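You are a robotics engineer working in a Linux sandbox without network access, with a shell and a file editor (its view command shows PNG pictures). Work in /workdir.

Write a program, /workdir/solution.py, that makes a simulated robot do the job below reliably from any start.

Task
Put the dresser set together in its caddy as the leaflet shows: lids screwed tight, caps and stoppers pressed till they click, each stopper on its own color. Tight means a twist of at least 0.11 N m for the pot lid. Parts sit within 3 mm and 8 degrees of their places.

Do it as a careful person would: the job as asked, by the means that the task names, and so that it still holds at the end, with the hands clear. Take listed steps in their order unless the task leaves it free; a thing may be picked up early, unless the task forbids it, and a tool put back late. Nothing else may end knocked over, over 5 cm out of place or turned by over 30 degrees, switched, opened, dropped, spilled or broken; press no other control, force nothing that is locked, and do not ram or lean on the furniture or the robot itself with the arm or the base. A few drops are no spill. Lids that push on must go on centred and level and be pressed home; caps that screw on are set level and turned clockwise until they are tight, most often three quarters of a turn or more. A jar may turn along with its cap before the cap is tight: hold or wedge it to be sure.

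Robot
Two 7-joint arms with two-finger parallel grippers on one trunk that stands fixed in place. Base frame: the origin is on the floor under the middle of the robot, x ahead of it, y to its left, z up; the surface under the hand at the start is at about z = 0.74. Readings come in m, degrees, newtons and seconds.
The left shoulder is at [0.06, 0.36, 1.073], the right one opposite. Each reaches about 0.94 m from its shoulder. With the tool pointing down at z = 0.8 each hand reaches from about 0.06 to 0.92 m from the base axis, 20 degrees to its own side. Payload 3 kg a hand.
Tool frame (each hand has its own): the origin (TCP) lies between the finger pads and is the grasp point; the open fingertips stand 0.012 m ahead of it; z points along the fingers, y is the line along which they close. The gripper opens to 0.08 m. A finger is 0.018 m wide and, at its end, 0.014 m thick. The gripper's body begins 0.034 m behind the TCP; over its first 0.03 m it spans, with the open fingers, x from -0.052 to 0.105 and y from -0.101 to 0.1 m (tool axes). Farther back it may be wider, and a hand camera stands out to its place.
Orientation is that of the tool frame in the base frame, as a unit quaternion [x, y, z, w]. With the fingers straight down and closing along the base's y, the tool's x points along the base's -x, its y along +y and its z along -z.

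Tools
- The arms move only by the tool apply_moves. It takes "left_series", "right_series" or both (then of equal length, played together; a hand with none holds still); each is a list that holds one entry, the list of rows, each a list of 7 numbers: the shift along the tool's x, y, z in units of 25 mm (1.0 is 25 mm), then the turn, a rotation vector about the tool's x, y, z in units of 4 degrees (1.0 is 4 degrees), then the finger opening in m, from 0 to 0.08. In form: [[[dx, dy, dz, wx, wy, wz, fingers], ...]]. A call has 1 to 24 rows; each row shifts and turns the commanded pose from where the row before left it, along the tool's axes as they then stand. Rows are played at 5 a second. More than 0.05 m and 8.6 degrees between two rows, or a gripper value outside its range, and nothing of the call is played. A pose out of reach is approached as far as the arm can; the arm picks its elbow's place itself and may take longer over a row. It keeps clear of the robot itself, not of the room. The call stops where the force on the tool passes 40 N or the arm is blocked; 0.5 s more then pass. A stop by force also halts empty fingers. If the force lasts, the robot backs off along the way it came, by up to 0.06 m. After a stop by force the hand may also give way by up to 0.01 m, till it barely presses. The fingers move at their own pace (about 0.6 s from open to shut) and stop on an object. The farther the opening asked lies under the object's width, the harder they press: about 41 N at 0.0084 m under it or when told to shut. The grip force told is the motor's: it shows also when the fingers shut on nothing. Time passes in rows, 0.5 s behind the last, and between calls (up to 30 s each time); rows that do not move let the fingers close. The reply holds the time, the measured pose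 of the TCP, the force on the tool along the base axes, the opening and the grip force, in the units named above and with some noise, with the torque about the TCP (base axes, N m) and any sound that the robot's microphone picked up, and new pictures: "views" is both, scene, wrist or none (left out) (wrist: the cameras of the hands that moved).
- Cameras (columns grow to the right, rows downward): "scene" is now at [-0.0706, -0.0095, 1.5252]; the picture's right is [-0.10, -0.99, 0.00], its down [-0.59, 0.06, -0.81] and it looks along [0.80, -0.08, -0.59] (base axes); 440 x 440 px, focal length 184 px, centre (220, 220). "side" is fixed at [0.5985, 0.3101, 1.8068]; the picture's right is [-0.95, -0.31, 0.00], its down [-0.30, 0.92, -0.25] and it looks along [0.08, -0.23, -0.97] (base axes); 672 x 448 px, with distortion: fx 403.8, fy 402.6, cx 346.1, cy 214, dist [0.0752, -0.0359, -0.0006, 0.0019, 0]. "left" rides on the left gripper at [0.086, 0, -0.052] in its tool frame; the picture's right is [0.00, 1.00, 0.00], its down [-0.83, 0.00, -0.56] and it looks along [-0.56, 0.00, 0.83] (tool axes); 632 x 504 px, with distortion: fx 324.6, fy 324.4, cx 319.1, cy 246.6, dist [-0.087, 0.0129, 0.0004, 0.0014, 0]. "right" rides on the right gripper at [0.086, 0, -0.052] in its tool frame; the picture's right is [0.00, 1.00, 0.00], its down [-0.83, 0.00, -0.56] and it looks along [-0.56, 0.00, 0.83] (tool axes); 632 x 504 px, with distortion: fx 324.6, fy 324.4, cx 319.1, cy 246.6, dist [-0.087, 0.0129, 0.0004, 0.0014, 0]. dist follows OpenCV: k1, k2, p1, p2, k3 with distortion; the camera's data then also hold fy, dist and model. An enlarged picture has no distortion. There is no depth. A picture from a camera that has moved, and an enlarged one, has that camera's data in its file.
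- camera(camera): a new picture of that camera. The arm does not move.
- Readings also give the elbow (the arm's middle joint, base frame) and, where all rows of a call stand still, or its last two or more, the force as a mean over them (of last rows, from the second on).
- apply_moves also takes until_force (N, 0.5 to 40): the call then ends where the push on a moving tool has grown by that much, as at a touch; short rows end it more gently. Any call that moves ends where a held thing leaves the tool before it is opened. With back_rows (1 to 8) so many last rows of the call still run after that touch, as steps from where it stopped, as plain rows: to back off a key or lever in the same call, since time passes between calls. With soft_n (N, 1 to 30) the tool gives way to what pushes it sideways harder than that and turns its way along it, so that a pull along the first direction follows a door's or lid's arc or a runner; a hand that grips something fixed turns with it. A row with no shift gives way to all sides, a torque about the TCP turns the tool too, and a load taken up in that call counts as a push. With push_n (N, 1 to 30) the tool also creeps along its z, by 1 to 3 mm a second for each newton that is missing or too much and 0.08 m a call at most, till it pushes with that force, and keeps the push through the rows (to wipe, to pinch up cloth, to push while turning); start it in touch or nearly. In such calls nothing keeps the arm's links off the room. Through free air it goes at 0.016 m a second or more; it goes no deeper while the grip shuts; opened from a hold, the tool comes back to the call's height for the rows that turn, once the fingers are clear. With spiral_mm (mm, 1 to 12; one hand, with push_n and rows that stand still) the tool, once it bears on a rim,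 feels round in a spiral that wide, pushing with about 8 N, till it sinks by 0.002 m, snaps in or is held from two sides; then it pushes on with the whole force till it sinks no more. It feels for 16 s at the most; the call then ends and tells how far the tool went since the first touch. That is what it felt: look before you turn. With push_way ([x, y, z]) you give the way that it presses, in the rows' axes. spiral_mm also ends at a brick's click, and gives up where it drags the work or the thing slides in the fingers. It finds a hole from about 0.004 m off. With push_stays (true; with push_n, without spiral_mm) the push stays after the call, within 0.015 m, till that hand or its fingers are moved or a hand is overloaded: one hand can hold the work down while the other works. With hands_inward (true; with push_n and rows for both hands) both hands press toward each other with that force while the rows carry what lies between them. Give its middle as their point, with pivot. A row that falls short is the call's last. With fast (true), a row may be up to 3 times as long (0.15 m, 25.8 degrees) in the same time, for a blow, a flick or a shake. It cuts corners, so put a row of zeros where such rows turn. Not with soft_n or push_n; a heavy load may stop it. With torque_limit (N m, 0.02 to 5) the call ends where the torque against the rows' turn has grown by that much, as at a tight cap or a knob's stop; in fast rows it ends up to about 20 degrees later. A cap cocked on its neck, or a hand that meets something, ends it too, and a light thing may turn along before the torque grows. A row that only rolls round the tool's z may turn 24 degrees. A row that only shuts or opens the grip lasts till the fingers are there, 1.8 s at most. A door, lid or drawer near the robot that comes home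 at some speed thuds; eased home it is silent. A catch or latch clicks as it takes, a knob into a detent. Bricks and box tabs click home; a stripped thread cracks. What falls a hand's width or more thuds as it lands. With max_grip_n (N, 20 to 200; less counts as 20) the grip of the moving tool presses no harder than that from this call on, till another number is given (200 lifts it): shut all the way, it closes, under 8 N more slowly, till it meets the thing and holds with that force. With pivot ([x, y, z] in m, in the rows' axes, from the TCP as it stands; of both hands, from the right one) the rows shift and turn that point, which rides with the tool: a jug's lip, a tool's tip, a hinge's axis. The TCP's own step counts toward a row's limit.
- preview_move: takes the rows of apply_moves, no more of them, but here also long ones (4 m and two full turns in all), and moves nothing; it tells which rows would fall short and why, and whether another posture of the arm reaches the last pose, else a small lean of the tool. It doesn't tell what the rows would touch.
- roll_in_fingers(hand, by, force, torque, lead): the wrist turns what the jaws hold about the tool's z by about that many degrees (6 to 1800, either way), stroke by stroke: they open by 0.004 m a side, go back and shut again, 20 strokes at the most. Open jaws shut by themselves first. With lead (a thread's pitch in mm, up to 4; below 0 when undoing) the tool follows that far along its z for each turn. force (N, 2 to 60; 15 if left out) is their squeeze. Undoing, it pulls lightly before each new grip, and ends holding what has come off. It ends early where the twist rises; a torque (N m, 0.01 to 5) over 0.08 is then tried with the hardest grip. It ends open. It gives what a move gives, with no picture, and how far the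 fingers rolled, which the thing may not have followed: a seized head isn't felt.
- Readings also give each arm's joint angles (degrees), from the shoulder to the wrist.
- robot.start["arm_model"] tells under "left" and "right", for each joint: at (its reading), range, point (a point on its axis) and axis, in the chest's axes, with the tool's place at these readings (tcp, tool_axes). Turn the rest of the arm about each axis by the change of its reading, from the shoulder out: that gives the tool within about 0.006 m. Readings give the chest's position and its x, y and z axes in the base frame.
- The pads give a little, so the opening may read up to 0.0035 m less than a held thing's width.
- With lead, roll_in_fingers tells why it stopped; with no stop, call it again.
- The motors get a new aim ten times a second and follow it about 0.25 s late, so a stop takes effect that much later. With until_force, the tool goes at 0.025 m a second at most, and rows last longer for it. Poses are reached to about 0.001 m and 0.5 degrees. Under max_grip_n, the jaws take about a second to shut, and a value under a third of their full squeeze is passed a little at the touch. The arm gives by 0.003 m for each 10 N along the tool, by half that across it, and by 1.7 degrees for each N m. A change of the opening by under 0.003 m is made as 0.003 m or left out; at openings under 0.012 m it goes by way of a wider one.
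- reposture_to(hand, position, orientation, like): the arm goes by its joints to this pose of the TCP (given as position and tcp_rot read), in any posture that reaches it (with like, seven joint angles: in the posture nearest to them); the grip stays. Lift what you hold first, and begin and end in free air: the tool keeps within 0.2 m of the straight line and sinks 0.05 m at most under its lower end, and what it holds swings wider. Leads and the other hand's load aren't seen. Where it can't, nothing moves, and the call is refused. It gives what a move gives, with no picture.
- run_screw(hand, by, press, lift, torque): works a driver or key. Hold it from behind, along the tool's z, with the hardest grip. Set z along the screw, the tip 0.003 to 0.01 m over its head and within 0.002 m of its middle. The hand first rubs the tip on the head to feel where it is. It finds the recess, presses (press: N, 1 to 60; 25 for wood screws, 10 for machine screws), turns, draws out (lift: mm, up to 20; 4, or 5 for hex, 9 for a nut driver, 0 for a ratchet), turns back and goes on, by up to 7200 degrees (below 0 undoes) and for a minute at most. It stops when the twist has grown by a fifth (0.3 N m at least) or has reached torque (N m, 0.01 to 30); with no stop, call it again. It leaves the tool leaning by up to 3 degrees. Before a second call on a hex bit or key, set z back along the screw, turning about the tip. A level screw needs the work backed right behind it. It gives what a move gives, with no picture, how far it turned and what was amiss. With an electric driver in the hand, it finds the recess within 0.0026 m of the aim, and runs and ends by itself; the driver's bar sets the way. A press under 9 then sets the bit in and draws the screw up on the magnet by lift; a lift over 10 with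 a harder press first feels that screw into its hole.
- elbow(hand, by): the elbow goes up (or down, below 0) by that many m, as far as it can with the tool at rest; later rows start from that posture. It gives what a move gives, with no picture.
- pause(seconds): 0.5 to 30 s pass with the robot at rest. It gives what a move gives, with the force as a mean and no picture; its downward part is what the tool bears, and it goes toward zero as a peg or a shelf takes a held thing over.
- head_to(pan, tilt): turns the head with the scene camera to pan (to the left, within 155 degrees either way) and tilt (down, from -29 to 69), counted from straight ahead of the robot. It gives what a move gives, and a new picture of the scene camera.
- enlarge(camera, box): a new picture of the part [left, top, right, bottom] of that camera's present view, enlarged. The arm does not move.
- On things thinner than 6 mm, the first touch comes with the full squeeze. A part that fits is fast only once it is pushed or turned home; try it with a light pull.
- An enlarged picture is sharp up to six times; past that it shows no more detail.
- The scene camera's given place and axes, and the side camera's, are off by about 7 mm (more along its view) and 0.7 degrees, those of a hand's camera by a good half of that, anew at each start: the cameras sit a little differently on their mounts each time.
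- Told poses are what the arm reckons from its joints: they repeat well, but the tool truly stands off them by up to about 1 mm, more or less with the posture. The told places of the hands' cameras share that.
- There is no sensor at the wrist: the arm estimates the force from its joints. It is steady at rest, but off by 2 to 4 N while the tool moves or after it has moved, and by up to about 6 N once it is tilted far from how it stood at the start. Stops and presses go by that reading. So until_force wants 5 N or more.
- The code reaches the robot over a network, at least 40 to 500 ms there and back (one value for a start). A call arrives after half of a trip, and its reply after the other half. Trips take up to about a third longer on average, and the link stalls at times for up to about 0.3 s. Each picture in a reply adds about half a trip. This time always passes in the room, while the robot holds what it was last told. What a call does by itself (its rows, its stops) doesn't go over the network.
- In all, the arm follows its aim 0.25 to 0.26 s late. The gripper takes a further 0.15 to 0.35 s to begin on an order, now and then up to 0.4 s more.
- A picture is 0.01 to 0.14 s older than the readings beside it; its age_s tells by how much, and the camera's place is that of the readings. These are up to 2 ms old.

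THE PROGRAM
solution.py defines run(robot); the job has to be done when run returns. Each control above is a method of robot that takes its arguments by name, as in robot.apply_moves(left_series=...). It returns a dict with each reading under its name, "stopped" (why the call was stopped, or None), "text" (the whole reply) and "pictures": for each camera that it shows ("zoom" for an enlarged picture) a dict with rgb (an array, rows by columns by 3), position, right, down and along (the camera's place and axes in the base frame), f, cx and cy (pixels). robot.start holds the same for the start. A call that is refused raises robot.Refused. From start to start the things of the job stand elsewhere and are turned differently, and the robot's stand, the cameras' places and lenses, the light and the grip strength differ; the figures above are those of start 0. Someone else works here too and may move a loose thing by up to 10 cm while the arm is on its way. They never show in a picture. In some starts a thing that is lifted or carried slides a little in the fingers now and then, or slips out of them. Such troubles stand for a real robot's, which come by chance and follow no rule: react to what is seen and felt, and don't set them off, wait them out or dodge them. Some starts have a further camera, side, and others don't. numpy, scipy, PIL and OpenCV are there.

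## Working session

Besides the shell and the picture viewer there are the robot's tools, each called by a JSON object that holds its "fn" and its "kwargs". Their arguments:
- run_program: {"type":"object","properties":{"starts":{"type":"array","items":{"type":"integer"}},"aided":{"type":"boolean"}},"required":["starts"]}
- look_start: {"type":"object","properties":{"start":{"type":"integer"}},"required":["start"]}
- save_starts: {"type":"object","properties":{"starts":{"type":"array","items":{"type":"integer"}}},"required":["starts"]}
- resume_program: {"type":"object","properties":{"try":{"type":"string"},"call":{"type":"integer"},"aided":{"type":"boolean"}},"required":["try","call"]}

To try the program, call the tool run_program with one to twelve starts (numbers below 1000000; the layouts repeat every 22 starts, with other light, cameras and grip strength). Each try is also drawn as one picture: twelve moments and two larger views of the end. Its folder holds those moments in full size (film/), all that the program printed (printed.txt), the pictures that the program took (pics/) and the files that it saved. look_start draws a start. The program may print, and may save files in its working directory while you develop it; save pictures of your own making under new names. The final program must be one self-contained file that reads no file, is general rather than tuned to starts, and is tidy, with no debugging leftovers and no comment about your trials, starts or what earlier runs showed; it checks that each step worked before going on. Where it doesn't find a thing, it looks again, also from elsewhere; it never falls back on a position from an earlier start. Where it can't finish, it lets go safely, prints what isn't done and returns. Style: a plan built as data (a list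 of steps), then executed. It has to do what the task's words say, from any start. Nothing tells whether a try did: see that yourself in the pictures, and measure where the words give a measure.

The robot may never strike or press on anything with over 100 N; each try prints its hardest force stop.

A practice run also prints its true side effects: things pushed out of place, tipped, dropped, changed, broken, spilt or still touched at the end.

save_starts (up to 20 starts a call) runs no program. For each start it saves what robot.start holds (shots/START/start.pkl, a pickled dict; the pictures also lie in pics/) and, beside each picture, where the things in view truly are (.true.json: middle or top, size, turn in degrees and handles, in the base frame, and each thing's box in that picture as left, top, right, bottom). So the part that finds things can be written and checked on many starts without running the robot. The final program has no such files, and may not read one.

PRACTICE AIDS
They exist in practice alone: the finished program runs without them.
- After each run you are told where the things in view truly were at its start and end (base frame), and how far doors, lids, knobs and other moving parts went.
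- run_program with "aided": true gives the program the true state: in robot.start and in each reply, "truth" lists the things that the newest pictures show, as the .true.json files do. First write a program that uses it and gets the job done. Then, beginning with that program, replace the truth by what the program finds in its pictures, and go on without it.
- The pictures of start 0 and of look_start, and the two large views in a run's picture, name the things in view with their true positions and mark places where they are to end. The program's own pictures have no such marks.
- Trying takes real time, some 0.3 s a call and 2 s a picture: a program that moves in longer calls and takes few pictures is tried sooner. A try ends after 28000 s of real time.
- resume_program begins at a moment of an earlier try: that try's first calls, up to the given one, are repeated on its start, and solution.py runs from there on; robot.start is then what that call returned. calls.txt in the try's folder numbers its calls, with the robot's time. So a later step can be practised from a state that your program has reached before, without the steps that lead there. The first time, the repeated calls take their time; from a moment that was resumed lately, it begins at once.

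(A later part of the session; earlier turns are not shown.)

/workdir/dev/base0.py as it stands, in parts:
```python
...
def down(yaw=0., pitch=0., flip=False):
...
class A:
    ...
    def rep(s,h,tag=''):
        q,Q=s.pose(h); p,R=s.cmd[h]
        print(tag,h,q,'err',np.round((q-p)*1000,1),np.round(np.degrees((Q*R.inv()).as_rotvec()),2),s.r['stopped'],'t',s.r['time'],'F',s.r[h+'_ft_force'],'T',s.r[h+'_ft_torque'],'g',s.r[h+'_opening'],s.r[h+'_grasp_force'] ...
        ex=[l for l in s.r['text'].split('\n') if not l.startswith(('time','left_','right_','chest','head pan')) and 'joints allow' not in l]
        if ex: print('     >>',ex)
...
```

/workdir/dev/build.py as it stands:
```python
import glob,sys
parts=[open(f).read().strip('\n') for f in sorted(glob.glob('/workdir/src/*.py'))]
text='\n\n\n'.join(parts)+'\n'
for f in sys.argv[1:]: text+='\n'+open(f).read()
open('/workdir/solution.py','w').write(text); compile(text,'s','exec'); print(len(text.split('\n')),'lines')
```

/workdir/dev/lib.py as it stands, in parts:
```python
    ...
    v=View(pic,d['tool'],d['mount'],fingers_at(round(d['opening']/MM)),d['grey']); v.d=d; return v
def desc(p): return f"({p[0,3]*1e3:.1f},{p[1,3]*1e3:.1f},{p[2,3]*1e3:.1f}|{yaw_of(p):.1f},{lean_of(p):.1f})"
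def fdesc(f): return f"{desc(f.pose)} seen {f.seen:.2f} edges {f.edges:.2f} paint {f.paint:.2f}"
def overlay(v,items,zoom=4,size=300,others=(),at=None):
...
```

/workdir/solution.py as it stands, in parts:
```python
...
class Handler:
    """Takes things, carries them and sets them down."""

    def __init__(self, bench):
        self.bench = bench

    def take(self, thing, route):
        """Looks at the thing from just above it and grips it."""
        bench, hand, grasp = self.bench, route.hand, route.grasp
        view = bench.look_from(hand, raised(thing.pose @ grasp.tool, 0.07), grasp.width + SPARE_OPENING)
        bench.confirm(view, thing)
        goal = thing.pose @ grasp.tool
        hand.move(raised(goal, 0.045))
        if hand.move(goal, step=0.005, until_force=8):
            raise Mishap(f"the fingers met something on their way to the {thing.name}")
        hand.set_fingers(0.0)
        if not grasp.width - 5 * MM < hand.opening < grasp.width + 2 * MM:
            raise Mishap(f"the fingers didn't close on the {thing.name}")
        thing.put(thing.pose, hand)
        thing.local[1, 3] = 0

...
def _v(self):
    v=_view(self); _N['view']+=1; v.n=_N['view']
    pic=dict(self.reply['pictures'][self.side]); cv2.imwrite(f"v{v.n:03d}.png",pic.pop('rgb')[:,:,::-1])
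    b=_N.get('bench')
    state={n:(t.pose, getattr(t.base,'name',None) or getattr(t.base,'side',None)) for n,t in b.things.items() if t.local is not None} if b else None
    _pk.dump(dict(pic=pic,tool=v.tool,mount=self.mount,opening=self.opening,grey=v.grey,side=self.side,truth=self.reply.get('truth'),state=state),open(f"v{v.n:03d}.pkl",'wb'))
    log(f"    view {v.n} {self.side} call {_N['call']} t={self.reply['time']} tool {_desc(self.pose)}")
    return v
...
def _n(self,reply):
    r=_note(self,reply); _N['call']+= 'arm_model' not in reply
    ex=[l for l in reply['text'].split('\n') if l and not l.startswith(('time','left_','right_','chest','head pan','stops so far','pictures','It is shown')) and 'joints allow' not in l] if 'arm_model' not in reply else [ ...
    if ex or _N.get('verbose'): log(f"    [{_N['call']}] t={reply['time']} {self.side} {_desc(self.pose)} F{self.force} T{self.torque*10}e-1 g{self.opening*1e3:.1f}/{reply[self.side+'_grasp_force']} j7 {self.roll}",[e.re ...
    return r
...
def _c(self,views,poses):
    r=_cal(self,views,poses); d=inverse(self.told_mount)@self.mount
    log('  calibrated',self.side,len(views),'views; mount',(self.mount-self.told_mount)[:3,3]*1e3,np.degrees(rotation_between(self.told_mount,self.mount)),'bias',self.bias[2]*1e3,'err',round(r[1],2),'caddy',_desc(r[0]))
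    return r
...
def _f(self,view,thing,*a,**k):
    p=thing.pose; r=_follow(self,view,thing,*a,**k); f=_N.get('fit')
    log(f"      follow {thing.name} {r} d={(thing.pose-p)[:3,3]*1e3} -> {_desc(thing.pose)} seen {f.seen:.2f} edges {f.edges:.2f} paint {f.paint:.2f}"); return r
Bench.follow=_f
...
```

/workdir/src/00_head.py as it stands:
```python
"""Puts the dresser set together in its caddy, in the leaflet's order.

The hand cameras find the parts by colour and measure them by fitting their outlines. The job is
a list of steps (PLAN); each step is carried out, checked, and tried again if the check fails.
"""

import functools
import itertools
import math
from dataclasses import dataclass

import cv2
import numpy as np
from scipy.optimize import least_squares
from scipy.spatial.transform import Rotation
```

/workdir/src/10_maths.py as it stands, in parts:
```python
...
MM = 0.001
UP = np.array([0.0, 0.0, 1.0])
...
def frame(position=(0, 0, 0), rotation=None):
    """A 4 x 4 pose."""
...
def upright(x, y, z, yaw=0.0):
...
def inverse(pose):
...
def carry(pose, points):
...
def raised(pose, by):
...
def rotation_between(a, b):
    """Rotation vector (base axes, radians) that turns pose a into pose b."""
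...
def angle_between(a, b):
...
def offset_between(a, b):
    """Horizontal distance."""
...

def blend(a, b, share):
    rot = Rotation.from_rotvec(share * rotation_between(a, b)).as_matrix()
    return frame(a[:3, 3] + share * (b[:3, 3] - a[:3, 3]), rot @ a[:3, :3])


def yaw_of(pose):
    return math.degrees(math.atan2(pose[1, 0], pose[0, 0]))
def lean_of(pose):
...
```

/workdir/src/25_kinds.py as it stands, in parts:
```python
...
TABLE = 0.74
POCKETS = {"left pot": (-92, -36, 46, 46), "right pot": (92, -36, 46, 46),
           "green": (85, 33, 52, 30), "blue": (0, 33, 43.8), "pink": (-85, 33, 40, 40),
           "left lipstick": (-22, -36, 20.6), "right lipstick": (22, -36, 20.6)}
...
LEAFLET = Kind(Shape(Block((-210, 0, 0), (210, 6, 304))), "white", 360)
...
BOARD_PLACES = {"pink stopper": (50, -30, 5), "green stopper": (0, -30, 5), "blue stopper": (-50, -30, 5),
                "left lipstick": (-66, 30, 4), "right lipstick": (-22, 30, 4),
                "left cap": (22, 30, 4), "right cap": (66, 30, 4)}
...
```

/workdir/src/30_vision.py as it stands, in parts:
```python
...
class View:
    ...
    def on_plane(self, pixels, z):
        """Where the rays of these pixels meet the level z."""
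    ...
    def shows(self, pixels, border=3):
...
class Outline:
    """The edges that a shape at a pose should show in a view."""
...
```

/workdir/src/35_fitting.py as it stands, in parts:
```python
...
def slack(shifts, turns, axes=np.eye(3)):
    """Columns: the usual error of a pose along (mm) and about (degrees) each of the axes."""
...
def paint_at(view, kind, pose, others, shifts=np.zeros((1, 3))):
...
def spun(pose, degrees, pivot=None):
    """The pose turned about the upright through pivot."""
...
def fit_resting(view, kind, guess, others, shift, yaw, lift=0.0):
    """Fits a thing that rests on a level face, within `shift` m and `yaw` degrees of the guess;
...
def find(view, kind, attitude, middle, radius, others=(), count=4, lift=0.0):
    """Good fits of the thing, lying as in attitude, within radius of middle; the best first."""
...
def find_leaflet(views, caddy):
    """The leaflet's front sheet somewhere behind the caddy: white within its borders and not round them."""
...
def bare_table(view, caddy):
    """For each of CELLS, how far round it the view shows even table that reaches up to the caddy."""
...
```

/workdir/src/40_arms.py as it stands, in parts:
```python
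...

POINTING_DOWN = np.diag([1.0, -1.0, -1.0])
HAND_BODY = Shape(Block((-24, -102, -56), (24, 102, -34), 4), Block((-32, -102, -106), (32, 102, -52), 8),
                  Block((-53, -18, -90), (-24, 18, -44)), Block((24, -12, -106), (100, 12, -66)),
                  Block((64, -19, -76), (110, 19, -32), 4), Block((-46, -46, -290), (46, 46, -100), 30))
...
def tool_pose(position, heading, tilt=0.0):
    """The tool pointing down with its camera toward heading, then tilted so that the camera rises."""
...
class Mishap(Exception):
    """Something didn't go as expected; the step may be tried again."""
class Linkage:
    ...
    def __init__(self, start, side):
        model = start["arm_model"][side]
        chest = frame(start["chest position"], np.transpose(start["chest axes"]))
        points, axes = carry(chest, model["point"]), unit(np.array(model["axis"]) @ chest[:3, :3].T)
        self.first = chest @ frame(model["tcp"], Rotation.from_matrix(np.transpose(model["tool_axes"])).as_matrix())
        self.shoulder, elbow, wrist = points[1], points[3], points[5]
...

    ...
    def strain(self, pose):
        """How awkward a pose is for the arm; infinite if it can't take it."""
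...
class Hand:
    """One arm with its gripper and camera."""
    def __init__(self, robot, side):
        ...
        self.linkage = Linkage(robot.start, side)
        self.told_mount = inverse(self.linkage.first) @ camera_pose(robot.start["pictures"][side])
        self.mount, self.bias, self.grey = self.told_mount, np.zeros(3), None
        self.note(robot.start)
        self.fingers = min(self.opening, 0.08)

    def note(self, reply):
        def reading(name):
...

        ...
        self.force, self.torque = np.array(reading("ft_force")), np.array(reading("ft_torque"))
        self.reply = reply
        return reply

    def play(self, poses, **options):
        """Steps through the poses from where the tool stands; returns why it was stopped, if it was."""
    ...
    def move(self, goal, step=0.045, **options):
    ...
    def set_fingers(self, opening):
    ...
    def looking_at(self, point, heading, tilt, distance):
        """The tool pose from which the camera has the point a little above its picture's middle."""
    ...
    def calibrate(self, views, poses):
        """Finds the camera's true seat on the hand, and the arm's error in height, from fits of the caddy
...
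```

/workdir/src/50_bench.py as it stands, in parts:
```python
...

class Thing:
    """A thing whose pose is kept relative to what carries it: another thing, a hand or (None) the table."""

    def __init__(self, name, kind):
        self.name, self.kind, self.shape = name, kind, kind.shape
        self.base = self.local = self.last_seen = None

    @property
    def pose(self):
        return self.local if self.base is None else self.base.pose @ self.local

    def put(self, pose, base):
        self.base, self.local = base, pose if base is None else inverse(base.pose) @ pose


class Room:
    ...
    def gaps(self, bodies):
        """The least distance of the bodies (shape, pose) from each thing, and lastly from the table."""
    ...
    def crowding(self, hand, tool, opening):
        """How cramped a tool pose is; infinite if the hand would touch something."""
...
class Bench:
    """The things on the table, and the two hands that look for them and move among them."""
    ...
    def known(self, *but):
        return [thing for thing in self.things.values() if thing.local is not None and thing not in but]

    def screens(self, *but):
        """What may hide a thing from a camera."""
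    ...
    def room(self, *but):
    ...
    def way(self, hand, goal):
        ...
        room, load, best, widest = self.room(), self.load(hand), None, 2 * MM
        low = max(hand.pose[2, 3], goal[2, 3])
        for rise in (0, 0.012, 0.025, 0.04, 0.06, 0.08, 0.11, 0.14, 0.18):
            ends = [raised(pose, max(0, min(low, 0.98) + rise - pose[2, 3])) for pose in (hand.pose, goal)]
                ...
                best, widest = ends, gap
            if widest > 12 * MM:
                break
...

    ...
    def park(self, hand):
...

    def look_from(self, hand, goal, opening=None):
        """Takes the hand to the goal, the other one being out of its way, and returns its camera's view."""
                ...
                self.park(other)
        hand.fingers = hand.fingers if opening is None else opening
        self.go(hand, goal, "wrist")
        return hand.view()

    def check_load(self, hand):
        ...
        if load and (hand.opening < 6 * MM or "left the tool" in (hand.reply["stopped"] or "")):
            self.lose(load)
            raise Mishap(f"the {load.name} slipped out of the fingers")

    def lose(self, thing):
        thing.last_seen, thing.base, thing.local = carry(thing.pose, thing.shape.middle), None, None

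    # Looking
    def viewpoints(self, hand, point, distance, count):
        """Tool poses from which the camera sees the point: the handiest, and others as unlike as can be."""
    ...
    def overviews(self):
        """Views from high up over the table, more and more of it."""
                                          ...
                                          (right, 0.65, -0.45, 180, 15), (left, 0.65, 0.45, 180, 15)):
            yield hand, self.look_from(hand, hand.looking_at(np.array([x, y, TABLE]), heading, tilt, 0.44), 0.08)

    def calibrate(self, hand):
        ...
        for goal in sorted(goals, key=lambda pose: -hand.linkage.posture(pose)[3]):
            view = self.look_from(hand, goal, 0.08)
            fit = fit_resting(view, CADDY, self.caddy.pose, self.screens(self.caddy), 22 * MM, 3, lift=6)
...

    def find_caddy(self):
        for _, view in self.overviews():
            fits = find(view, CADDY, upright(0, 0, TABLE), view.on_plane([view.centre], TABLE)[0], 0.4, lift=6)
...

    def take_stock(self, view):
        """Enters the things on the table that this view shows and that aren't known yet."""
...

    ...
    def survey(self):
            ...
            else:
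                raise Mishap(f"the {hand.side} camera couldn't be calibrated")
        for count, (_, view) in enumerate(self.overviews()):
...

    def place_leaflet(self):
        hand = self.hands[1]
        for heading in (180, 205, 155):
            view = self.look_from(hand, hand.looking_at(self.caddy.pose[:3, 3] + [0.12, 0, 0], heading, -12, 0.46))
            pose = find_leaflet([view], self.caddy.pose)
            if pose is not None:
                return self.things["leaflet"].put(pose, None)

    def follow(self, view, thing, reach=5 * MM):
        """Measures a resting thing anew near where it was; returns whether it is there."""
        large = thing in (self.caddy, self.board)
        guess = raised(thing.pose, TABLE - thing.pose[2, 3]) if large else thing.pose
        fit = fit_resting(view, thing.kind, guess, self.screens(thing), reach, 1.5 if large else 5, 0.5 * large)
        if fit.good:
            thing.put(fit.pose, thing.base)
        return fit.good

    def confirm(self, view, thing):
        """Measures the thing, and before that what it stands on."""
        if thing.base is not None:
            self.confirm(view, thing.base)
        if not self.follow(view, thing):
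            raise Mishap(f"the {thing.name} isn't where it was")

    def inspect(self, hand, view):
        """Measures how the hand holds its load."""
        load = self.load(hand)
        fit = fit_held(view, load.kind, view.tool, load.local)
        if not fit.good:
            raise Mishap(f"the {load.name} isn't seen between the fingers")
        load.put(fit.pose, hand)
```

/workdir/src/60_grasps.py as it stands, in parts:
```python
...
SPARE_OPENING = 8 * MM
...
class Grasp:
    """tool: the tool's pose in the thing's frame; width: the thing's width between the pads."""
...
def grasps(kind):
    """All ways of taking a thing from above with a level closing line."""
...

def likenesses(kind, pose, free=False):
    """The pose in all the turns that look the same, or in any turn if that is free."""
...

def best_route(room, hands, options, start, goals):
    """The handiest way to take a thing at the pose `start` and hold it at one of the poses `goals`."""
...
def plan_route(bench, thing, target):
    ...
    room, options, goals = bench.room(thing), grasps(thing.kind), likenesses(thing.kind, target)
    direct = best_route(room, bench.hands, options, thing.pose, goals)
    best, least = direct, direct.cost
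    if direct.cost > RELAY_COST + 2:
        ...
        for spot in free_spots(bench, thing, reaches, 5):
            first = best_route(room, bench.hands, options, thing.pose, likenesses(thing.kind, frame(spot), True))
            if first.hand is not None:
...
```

View /workdir/view/l2.png

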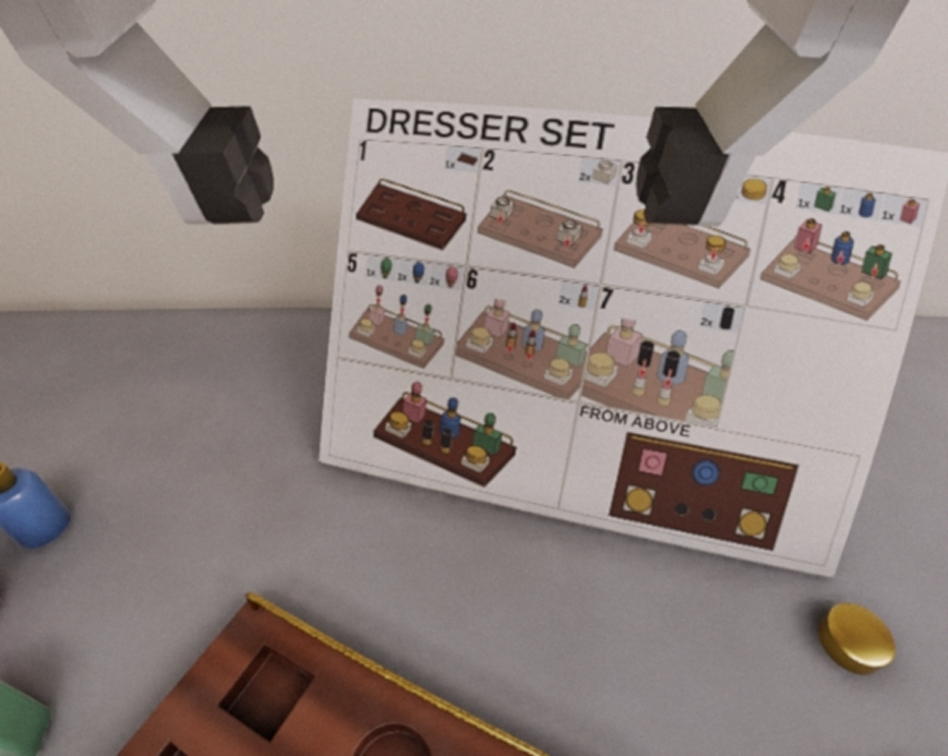

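View /workdir/runs/009_start6/v029.png

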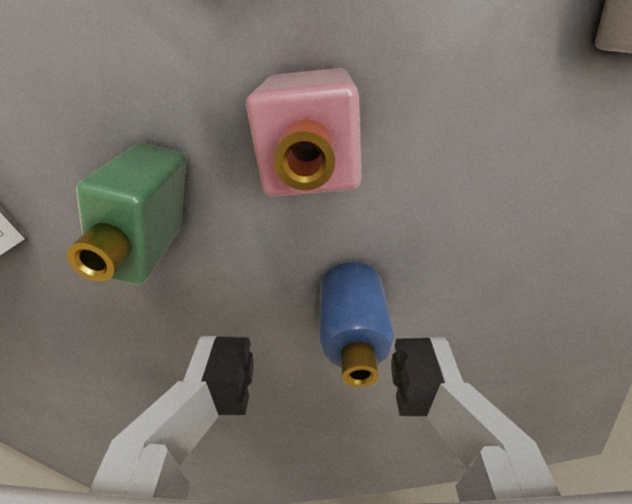

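```bash
cd /workdir && python - <<'EOF'
import re
p='src/10_maths.py'; s=open(p).read()
s=s.replace('''def blend(a, b, share):
    rot = Rotation.from_rotvec(share * rotation_between(a, b)).as_matrix()
    return frame(a[:3, 3] + share * (b[:3, 3] - a[:3, 3]), rot @ a[:3, :3])


''','')
open(p,'w').write(s)

p='src/50_bench.py'; s=open(p).read()
s=s.replace('''        self.base = self.local = self.last_seen = None

    @property
    def pose(self):
        return self.local if self.base is None else self.base.pose @ self.local

    def put(self, pose, base):
        self.base, self.local = base, pose if base is None else inverse(base.pose) @ pose
''','''        self.base = self.local = None
        self.lost = True

    @property
    def pose(self):
        return self.local if self.base is None else self.base.pose @ self.local

    @property
    def known(self):
        return not self.lost and (not isinstance(self.base, Thing) or self.base.known)

    def put(self, pose, base):
        self.base, self.local, self.lost = base, pose if base is None else inverse(base.pose) @ pose, False

    def lose(self, why):
        """Keeps the last pose only as a hint for the search; returns the mishap to raise."""
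        self.put(self.pose, None)
        self.lost = True
        return Mishap(f"the {self.name} {why}")
''')
s=s.replace('''        return [thing for thing in self.things.values() if thing.local is not None and thing not in but]
''','''        return [thing for thing in self.things.values() if thing.known and thing not in but]

    def missing(self):
        return [thing for thing in self.things.values() if thing.lost and thing.kind is not LEAFLET]
''')
s=s.replace('''        low = max(hand.pose[2, 3], goal[2, 3])
''','''        low = max(hand.pose[2, 3], goal[2, 3], 0 if load else CRUISE)
''').replace('''            if widest > 12 * MM:''','''            if widest > 17 * MM:''')
s=s.replace('''

class Thing:''','''
CRUISE = TABLE + 0.135


class Thing:''',1)
s=s.replace('''    def look_from(self, hand, goal, opening=None):''','''    def look_from(self, hand, goal, opening=0.08):''')
s=s.replace('''        hand.fingers = hand.fingers if opening is None else opening
''','''        if not self.load(hand):
            hand.fingers = min(opening, 0.08)
''')
s=s.replace('''            self.lose(load)
            raise Mishap(f"the {load.name} slipped out of the fingers")

    def lose(self, thing):
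        thing.last_seen, thing.base, thing.local = carry(thing.pose, thing.shape.middle), None, None
''','''            raise load.lose("slipped out of the fingers")
''')
s=s.replace('''            yield hand, self.look_from(hand, hand.looking_at(np.array([x, y, TABLE]), heading, tilt, 0.44), 0.08)
''','''            yield self.look_from(hand, hand.looking_at(np.array([x, y, TABLE]), heading, tilt, 0.44))

    def views_of(self, point):
        """Nearer views of the table round a point."""
        for hand in sorted(self.hands, key=lambda each: np.linalg.norm(each.linkage.shoulder - point)):
            for goal in self.viewpoints(hand, point, 0.28, 3):
                yield self.look_from(hand, goal)
''')
s=s.replace("self.look_from(hand, goal, 0.08)","self.look_from(hand, goal)")
s=s.replace("for _, view in self.overviews():","for view in self.overviews():")
a=s.index("    def take_stock(self, view):")
s=s[:a]+'''    def place_leaflet(self):
        hand = self.hands[1]
        for heading in (180, 205, 155):
            view = self.look_from(hand, hand.looking_at(self.caddy.pose[:3, 3] + [0.12, 0, 0], heading, -12, 0.46))
            pose = find_leaflet([view], self.caddy.pose)
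            if pose is not None:
                return self.things["leaflet"].put(pose, None)

    def survey(self):
        """Calibrates both cameras and finds every thing."""
        for hand in reversed(self.hands):
            for attempt in range(3):
                if attempt or self.caddy.lost:
                    self.find_caddy()
                    self.place_leaflet()
                if self.calibrate(hand):
                    break
            else:
                raise Mishap(f"the {hand.side} camera couldn't be calibrated")
        for count, view in enumerate(self.overviews()):
            self.take_stock(view)
            self.bare = np.maximum(self.bare, bare_table(view, self.caddy.pose))
            if count and not self.missing():
                break

    def search(self):
        """Looks for whatever is missing: round where it was last, then all over the table."""
        for thing in self.missing():
            near = () if thing.local is None else self.views_of(np.r_[thing.pose[:2, 3], TABLE])
            views = itertools.chain(near, self.overviews())
            while thing.lost:
                view = next(views, None)
                if view is None:
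                    raise Mishap(f"the {thing.name} is nowhere to be seen")
                self.take_stock(view)

    def take_stock(self, view):
        """Enters the missing things that this view shows."""
        middle = view.on_plane([view.centre], TABLE)[0]
        for thing in self.missing():
            if not thing.lost or (thing.name in BOARD_PLACES and thing.local is None):
                continue
            fits = find(view, thing.kind, upright(0, 0, TABLE), middle, 0.4, self.screens())
            pose = next((fit.pose for fit in fits if self.is_free(thing.shape, fit.pose)), None)
            if pose is None:
                continue
            if thing is self.board and thing.local is None:
                self.stock_board(view, pose)
            elif thing is self.board:
                thing.put(min(pose, spun(pose, 180), key=lambda each: angle_between(each, thing.pose)), None)
            else:
                thing.put(pose, None)

    def is_free(self, shape, pose, *but):
        """Whether a thing could be at this pose without being inside another or behind the leaflet."""
        leaflet = self.things["leaflet"]
        if leaflet.known:
            across, behind, _ = carry(inverse(leaflet.pose), carry(pose, shape.middle))
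            if behind > 0 and abs(across) < 0.3:
                return False
        return self.room(*but).gaps([(shape, pose)])[:-1].min(initial=1) > -2 * MM

    def stock_board(self, view, pose):
        """Enters the board, the way round in which the small parts' colours fit their places, and those parts."""
        def colours(board):
            return sum(paint_at(view, self.things[name].kind, board @ frame(np.multiply(place, MM)), ())[0]
                       for name, place in BOARD_PLACES.items())

        self.board.put(max(pose, spun(pose, 180), key=colours), None)
        for name, place in BOARD_PLACES.items():
            self.things[name].put(self.board.pose @ frame(np.multiply(place, MM)), self.board)

    def follow(self, view, thing, least=0.2):
        """Measures a resting thing anew near where it was, if at least that share of it should be in view."""
        others, large = self.screens(thing), thing in (self.caddy, self.board)
        outline = Outline(view, thing.shape, thing.pose, others)
        if len(outline) < max(least * outline.total, 20):
            return
        guess = raised(thing.pose, TABLE - thing.pose[2, 3]) if large else thing.pose
        for reach in (1, 3):
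            fit = fit_resting(view, thing.kind, guess, others, reach * 5 * MM, reach * (1.5 if large else 5), 0.5 * large)
            if fit.good:
                return thing.put(fit.pose, thing.base)
        raise thing.lose("isn't where it was")

    def confirm(self, view, thing):
        """Measures the thing, and before that what it stands on."""
        if thing.base is not None:
            self.confirm(view, thing.base)
        self.follow(view, thing)

    def review(self, view, thing):
        """Measures the loose things round this one."""
        for other in self.known(thing, self.caddy, self.board, self.things["leaflet"]):
            if other.base is None and offset_between(other.pose, thing.pose) < 0.17:
                self.follow(view, other, 0.8)

    def inspect(self, hand, view):
        """Measures how the hand holds its load."""
        load = self.load(hand)
        fit = fit_held(view, load.kind, view.tool, load.local)
        if not fit.good:
            raise Mishap(f"the {load.name} isn't seen between the fingers")
        load.put(fit.pose, hand)

    def height_over(self, view, thing):
        """Measures a thing that sits in or on another; returns how much higher it is than was thought."""
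        self.confirm(view, thing.base)
        fit = refine(view, thing.kind, thing.pose, slack((0.6, 0.6, 3), (0, 0, 2)), self.screens(thing), 9.0)
        if not fit.good or offset_between(fit.pose, thing.pose) > 2.5 * MM:
            raise thing.lose("isn't in its place")
        return fit.pose[2, 3] - thing.pose[2, 3]
'''
open(p,'w').write(s)

p='src/60_grasps.py'; s=open(p).read()
s=s.replace('''    direct = best_route(room, bench.hands, options, thing.pose, goals)
''','''    if thing.base in bench.hands:
        hands, holds = [thing.base], [Grasp(inverse(thing.local), thing.base.opening, 0.0)]
    else:
        hands, holds = bench.hands, options
    direct = best_route(room, hands, holds, thing.pose, goals)
''').replace('''first = best_route(room, bench.hands, options, thing.pose, like''','''first = best_route(room, hands, holds, thing.pose, like''')
s=s.replace('''def likenesses(''','''def fingertips_on(kind):
    """All ways of putting the shut fingers' tips on a thing's top."""
    return [Grasp(tool_pose(UP * kind.shape.height, heading, tilt) @ frame((0, 0, -FINGERTIP)), 0.0, abs(tilt))
            for heading in range(0, 360, 15) for tilt in (0, 7, -7, 14)]


def likenesses(''')
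open(p,'w').write(s)
p='src/40_arms.py'; s=open(p).read()
s=s.replace('''POINTING_DOWN = np.diag([1.0, -1.0, -1.0])
''','''POINTING_DOWN = np.diag([1.0, -1.0, -1.0])
FINGERTIP = 11 * MM
''')
s=s.replace('''        self.note(robot.start)
''','''        self.clicks = 0
        self.note(robot.start)
''').replace('''        self.reply = reply
''','''        self.clicks += "snap" in reply["text"]
        self.reply = reply
''')
open(p,'w').write(s)
EOF
cat > src/70_handling.py <<'EOF'
# ----------------------------------------------------------------- handling


class Handler:
    """Takes things, carries them and sets them down."""

    def __init__(self, bench):
        self.bench = bench

    def approach(self, thing, hand, grasp, opening):
        """Brings the hand to just above the thing, looking at it on the way; returns the tool's pose for the grasp."""
        bench = self.bench
        clear = carry(thing.pose, thing.shape.skin)[:, 2].max() + FINGERTIP + 10 * MM

        def above(height):
            tool = thing.pose @ grasp.tool
            return raised(tool, max(height - tool[2, 3], 8 * MM))

        view = bench.look_from(hand, above(max(CRUISE, clear + 0.03)), opening)
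        bench.confirm(view, thing)
        bench.review(view, thing)
        hand.move(above(clear), step=0.015)
        bench.confirm(hand.view(), thing)
        return thing.pose @ grasp.tool

    def grip(self, thing, hand, grasp):
        goal = self.approach(thing, hand, grasp, grasp.width + SPARE_OPENING)
        if hand.move(goal, step=0.005, until_force=8):
            raise Mishap(f"the fingers met something on their way to the {thing.name}")
        hand.set_fingers(0.0)
        if not grasp.width - 5 * MM < hand.opening < grasp.width + 2 * MM:
            raise Mishap(f"the fingers didn't close on the {thing.name}")

    def take(self, thing, hand, grasp):
        self.grip(thing, hand, grasp)
        thing.put(thing.pose, hand)
        thing.local[1, 3] = 0
        hand.move(raised(hand.pose, 0.02), step=0.007)
        self.bench.check_load(hand)

    def hover(self, thing, goal, base, depth):
        """Brings a held thing to just over the goal, and lines it up with base by sight; returns the goal as seen."""
        bench, hand = self.bench, thing.base
        place = goal if base is None else inverse(base.pose) @ goal

        def target():
            return place if base is None else base.pose @ place

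        def measure(view):
            bench.inspect(hand, view)
            if base is not None:
                bench.confirm(view, base)

        measure(bench.look_from(hand, raised(target(), depth + 0.025) @ inverse(thing.local)))
        tool = target() @ inverse(thing.local)
        if hand.linkage.strain(tool) + bench.room().crowding(hand, tool, hand.opening + SPARE_OPENING) == np.inf:
            raise Mishap(f"the {thing.name} can't be set down as it is held")
        for _ in range(5):
            hand.move(raised(target(), depth + 0.005) @ inverse(thing.local), step=0.005)
            bench.check_load(hand)
            measure(hand.view())
            if offset_between(thing.pose, target()) < (2 if base is None else 0.45) * MM:
                break
        return target()

    def set_down(self, thing, goal, base=None, depth=0.0):
        """Lowers a held thing till it touches, and lets go if it has got to the goal."""
        hand, target = thing.base, self.hover(thing, goal, base, depth)
        hand.move(raised(target, -3 * MM) @ inverse(thing.local), step=0.002, until_force=6)
        self.bench.check_load(hand)
        if thing.pose[2, 3] - target[2, 3] > 3 * MM:
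            raise Mishap(f"the {thing.name} stuck on its way down")
        thing.put(target, base)
        self.withdraw(hand)

    def withdraw(self, hand):
        """Opens a hand that carries nothing, and raises it clear of the things."""
        if not self.bench.load(hand) and hand.fingers < hand.opening - 2 * MM:
            hand.set_fingers(hand.opening + SPARE_OPENING)
        if hand.pose[2, 3] < CRUISE + 0.03:
            hand.move(raised(hand.pose, 0.055), step=0.015)
            self.bench.check_load(hand)

    def bring(self, thing, base, place, depth):
        """Carries the thing, by way of the table if need be, to its place on base; returns the hand that did it."""
        for _ in range(4):
            route, last = plan_route(self.bench, thing, base.pose @ place)
            if thing.base is not route.hand:
                self.take(thing, route.hand, route.grasp)
            if last:
                self.set_down(thing, route.goal, base, depth)
                return route.hand
            self.set_down(thing, route.goal)
        raise Mishap(f"the {thing.name} gets no nearer to its place")

    def handiest(self, thing, options):
        """The best hand, and the best of the options, for working on a thing where it is."""
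        route = best_route(self.bench.room(thing), self.bench.hands, options, thing.pose, [thing.pose])
        if route.hand is None:
            raise Mishap(f"no hand gets at the {thing.name}")
        return route.hand, route.grasp
EOF
cat > src/80_job.py <<'EOF'
# ------------------------------------------------------------------ the job


@dataclass(frozen=True)
class Step:
    """After the action, the part is at `place` in the frame of base, `depth` deep in or over it (mm)."""
    action: str
    part: str
    base: str
    place: tuple
    depth: float = 0


def into_pocket(part, pocket):
    return [Step("set", part, "caddy", (*POCKETS[pocket][:2], 8), 15)]


def onto(action, part, base, loose, home, depth):
    return [Step("set", part, base, (0, 0, loose), depth), Step(action, part, base, (0, 0, home))]


SIDES = ("left", "right")
PLAN = list(itertools.chain(
    *(into_pocket(f"{side} pot", f"{side} pot") for side in SIDES),
    *(onto("screw", f"{side} lid", f"{side} pot", 35, 30, 5) for side in SIDES),
    *(into_pocket(f"{colour} bottle", colour) for colour in ("green", "blue", "pink")),
    *(onto("press", f"{colour} stopper", f"{colour} bottle", 62, 60, 9) for colour in ("green", "blue", "pink")),
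    *(into_pocket(f"{side} lipstick", f"{side} lipstick") for side in SIDES),
    *(onto("press", f"{side} cap", f"{side} lipstick", 30, 28.4, 29) for side in SIDES)))

TRIES = 6
TWIST = 0.2


class Job:
    """Carries out the plan's steps."""

    def __init__(self, robot):
        self.robot, self.bench = robot, Bench(robot)
        self.handler = Handler(self.bench)

    def set(self, part, base, place, depth):
        hand = self.handler.bring(part, base, place, depth)
        if abs(self.bench.height_over(hand.view(), part)) > 2.5 * MM:
            raise Mishap(f"the {part.name} isn't seated")

    def screw(self, part, base, place, depth):
        hand, grasp = self.handler.handiest(part, [grasp for grasp in grasps(part.kind) if grasp.cost == 0])
        self.handler.grip(part, hand, grasp)
        for _ in range(4):
            reply = hand.note(self.robot.roll_in_fingers(hand=hand.side, by=720, force=30, torque=TWIST, lead=3))
            hand.fingers = min(hand.opening, 0.08)
            tight = "rose to the torque" in reply["text"]
            if tight and reply["fingers rolled"] < 30:
                break
        self.handler.withdraw(hand)
        part.put(base.pose @ place, base)
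        if abs(self.bench.height_over(hand.view(), part)) > 2.5 * MM or not tight:
            raise Mishap(f"the {part.name} isn't tight")

    def press(self, part, base, place, depth):
        hand, grasp = self.handler.handiest(part, fingertips_on(part.kind))
        clicks = hand.clicks
        goal = self.handler.approach(part, hand, grasp, 0.0)
        hand.move(raised(goal, -4 * MM), step=0.002, until_force=6)
        for force in (10, 15, 20, 25, 30):
            hand.play([hand.pose] * 8, push_n=force, push_way=[float(v) for v in -hand.pose[2, :3]])
            if hand.clicks > clicks:
                break
        self.handler.withdraw(hand)
        part.put(base.pose @ place, base)
        if abs(self.bench.height_over(hand.view(), part)) > 2.5 * MM or hand.clicks == clicks:
            raise Mishap(f"the {part.name} didn't click")

    def attempt(self, work):
        """Does the work, and after a mishap gets the hands clear and tries again."""
        for tries_left in reversed(range(TRIES)):
            try:
                return work()
            except (Mishap, self.robot.Refused):
                if not tries_left:
                    raise
            for hand in self.bench.hands:
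                with contextlib.suppress(Mishap):
                    self.handler.withdraw(hand)

    def carry_out(self, step):
        self.bench.search()
        part, base = self.bench.things[step.part], self.bench.things[step.base]
        getattr(self, step.action)(part, base, frame(np.multiply(step.place, MM)), step.depth * MM)

    def finish(self):
        for hand in self.bench.hands:
            self.bench.park(hand)


def run(robot):
    job, to_do = Job(robot), list(PLAN)
    try:
        job.attempt(job.bench.survey)
        while to_do:
            job.attempt(lambda: job.carry_out(to_do[0]))
            to_do.pop(0)
    except (Mishap, robot.Refused) as trouble:
        print(f"Stopped: {trouble}")
    job.finish()
    for step in to_do:
        print(f"Not done: {step.action} the {step.part}")
EOF
sed -i 's/^import functools/import contextlib\nimport functools/' src/00_head.py
cat > dev/hooks.py <<'EOF'

# ======================= development hooks =======================
import pickle as _pk, time as _time
np.set_printoptions(suppress=True,precision=2,linewidth=200)
_LOG=open('log.txt','w',buffering=1); say=print
def log(*a): say(*a,file=_LOG)
_N={'view':0,'call':0,'verbose':False}
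def _desc(p): return f"({p[0,3]*1e3:.1f},{p[1,3]*1e3:.1f},{p[2,3]*1e3:.1f}|{yaw_of(p):.1f},{lean_of(p):.1f})"
def _fd(f): return f"seen {f.seen:.2f} edges {f.edges:.2f} paint {f.paint:.2f}"
_view=Hand.view
def _v(self):
    v=_view(self); _N['view']+=1; v.n=_N['view']
    pic=dict(self.reply['pictures'][self.side]); cv2.imwrite(f"v{v.n:03d}.png",pic.pop('rgb')[:,:,::-1])
    b=_N.get('bench')
    state={n:(t.pose, getattr(t.base,'name',None) or getattr(t.base,'side',None),t.lost) for n,t in b.things.items() if t.local is not None} if b else None
    _pk.dump(dict(pic=pic,tool=v.tool,mount=self.mount,opening=self.opening,grey=v.grey,side=self.side,truth=self.reply.get('truth'),state=state,bare=b.bare.astype(np.float16) if b.missing() else None),open(f"v{v.n:03d}.pkl",'wb'))
    log(f"    view {v.n} {self.side} call {_N['call']} t={self.reply['time']} tool {_desc(self.pose)}")
    return v
Hand.view=_v
_note=Hand.note
def _n(self,reply):
    r=_note(self,reply); _N['call']+= 'arm_model' not in reply; _N['t']=reply['time']
    ex=[l for l in reply['text'].split('\n') if l and not l.startswith(('time','left_','right_','chest','head pan','stops so far','pictures','It is shown')) and 'joints allow' not in l] if 'arm_model' not in reply else []
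    for k in reply:
        if k not in _N.setdefault('keys',set()): _N['keys'].add(k); _N['call']>1 and log('    newkey',k,str(reply[k])[:80])
    if ex or _N.get('verbose'): log(f"    [{_N['call']}] t={reply['time']} {self.side} {_desc(self.pose)} F{self.force} T{self.torque*10}e-1 g{self.opening*1e3:.1f}/{reply[self.side+'_grasp_force']} j7 {self.roll}",[e.replace("the force on the tool changed by as much as was asked; the commanded pose now lies on the row's line, as far along as the tool got","UF")[:330] for e in ex])
    return r
Hand.note=_n
_binit=Bench.__init__
def _bi(self,robot):
    _binit(self,robot); _N['bench']=self
Bench.__init__=_bi
_cal=Hand.calibrate
def _c(self,views,poses):
    r=_cal(self,views,poses); d=inverse(self.told_mount)@self.mount
    log('  calibrated',self.side,len(views),'views; mount',(self.mount-self.told_mount)[:3,3]*1e3,np.degrees(rotation_between(self.told_mount,self.mount)),'bias',round(self.bias[2]*1e3,2),'err',round(r[1],2),'caddy',_desc(r[0]))
    return r
Hand.calibrate=_c
_mi=Mishap.__init__
def _m(self,*a):
    log('  MISHAP',f"[{_N['call']}] v{_N['view']}",*a); _mi(self,*a)
Mishap.__init__=_m
def _dump(b):
    for n,t in b.things.items(): log('   ',n,_desc(t.pose) if t.local is not None else None,'LOST' if t.lost else '')
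_follow=Bench.follow
def _f(self,view,thing,*a,**k):
    p=thing.pose; _N['fit']=None
    try: return _follow(self,view,thing,*a,**k)
    finally: log(f"      follow {thing.name}",f"d={(thing.pose-p)[:3,3]*1e3} -> {_desc(thing.pose)} {_fd(_N['fit'])}" if _N['fit'] else 'unseen')
Bench.follow=_f
_rf=refine
def refine(*a,**k):
    _N['fit']=_rf(*a,**k); return _N['fit']
_ho=Bench.height_over
def _h(self,view,thing):
    base=thing.base
    try: return _ho(self,view,thing)
    finally: log(f"  HEIGHT {thing.name} {_desc(inverse(base.pose)@_N['fit'].pose)} {_fd(_N['fit'])}" if _N['fit'] else '  HEIGHT none')
Bench.height_over=_h
_ts=Bench.take_stock
def _t(self,view):
    m=self.missing(); t0=_time.process_time(); _ts(self,view)
    log(f"  STOCK v{view.n} {_time.process_time()-t0:.1f}s",[f"{t.name}{_desc(t.pose)}" for t in m if not t.lost and t.base is not self.board],'missing',[t.name for t in self.missing()])
Bench.take_stock=_t
_fh=fit_held
def fit_held(view,kind,tool,grip,*a,**k):
    f=_fh(view,kind,tool,grip,*a,**k); g=inverse(tool)@f.pose; d=(carry(g,kind.shape.middle)-carry(grip,kind.shape.middle))*1e3; r=np.degrees(rotation_between(grip,g))
    log(f"      held d={d} rot={r} -> {_desc(f.pose)} {_fd(f)}",'SLID' if np.abs(d).max()>3 or np.abs(r).max()>4 else ''); return f
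_pr=plan_route
def plan_route(bench,thing,target):
    t0=_time.process_time(); r,last=_pr(bench,thing,target)
    log(f"  ROUTE {thing.name} {r.hand.side} cost {r.cost:.1f} h {r.grasp.tool[2,3]*1e3:.0f} w {r.grasp.width*1e3:.1f} pick {_desc(thing.pose@r.grasp.tool)} place {_desc(r.goal@r.grasp.tool)} last {last} {_time.process_time()-t0:.1f}s"); return r,last
_hv=Handler.hover
def _hov(self,*a,**k):
    _N['target']=_hv(self,*a,**k); _N['thing']=a[0]; return _N['target']
Handler.hover=_hov
_mv=Hand.move
def _mov(self,*a,**k):
    r=_mv(self,*a,**k)
    if _N.get('target') is not None:
        t=_N['thing']; log(f"  LOWERED {t.name} d={(t.pose-_N['target'])[:3,3]*1e3} F={self.force}",'touch' if r else 'NO TOUCH'); _N['target']=None
    return r
Hand.move=_mov
_co=Job.carry_out
def _cout(self,step):
    _N['verbose']=True; log(f"===== {step.action} {step.part} [{_N['call']}] t={_N['t']}"); return _co(self,step)
Job.carry_out=_cout
_run=run
def run(robot):
    try: _run(robot)
    finally: log('END',_N['call'],'calls',_N['view'],'views t',_N.get('t')); _dump(_N['bench'])
EOF
python dev/build.py dev/hooks.py
```

```text
1562 lines
```

{"fn": "run_program", "kwargs": {"starts": [6], "aided": true}}

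```text
start 6: the program ran to its end; ended at 739 s after 322 calls; force stops 0; side effects: none; picture: runs/010_start6/film.png
truly, at the start (base frame, m): dresser caddy middle [0.737, -0.034, 0.764], turned -65.0 degrees; scent bottle middle [0.755, 0.232, 0.775], turned -111.0 degrees; scent bottle middle [0.758, 0.297, 0.775], turned -94.0 degrees; scent bottle middle [0.837, 0.189, 0.775], turned -127.0 degrees; cream pot middle [0.583, 0.182, 0.76], turned -104.0 degrees; open lipstick middle [0.642, -0.267, 0.773], turned -66.0 degrees; cream pot middle [0.666, 0.375, 0.76], turned -76.0 degrees; open lipstick middle [0.659, -0.307, 0.773], turned -66.0 degrees; bottle stopper middle [0.633, -0.397, 0.765], turned -66.0 degrees; bottle stopper middle [0.593, -0.306, 0.765], turned -66.0 degrees; bottle stopper middle [0.613, -0.351, 0.765], turned -66.0 degrees; pot lid middle [0.869, -0.259, 0.748], turned -113.0 degrees; lipstick cap middle [0.677, -0.348, 0.763], turned -66.0 degrees; pot lid middle [0.812, -0.352, 0.748], turned -101.0 degrees; lipstick cap middle [0.695, -0.388, 0.763], turned -66.0 degrees; stopper board middle [0.641, -0.339, 0.748], turned -66.0 degrees
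truly, at the end (base frame, m): dresser caddy middle [0.738, -0.035, 0.764], turned -66.0 degrees; scent bottle middle [0.734, 0.056, 0.783], turned -156.0 degrees; scent bottle middle [0.768, -0.022, 0.783], turned -130.0 degrees; scent bottle middle [0.802, -0.1, 0.783], turned -67.0 degrees; cream pot middle [0.742, -0.133, 0.768], turned -155.0 degrees; open lipstick middle [0.697, -0.029, 0.777], turned -36.0 degrees; cream pot middle [0.668, 0.035, 0.768], turned -65.0 degrees; open lipstick middle [0.714, -0.069, 0.777], turned -52.0 degrees; bottle stopper middle [0.734, 0.056, 0.828], turned 24.0 degrees; bottle stopper middle [0.768, -0.022, 0.828], turned -66.0 degrees; bottle stopper middle [0.802, -0.1, 0.828], turned -6.0 degrees; pot lid middle [0.668, 0.035, 0.787], turned 47.0 degrees; lipstick cap middle [0.697, -0.029, 0.795], turned -36.0 degrees; pot lid middle [0.742, -0.133, 0.787], turned 103.0 degrees; lipstick cap middle [0.714, -0.069, 0.795], turned 54.0 degrees; stopper board middle [0.641, -0.339, 0.748], turned -66.0 degrees
```

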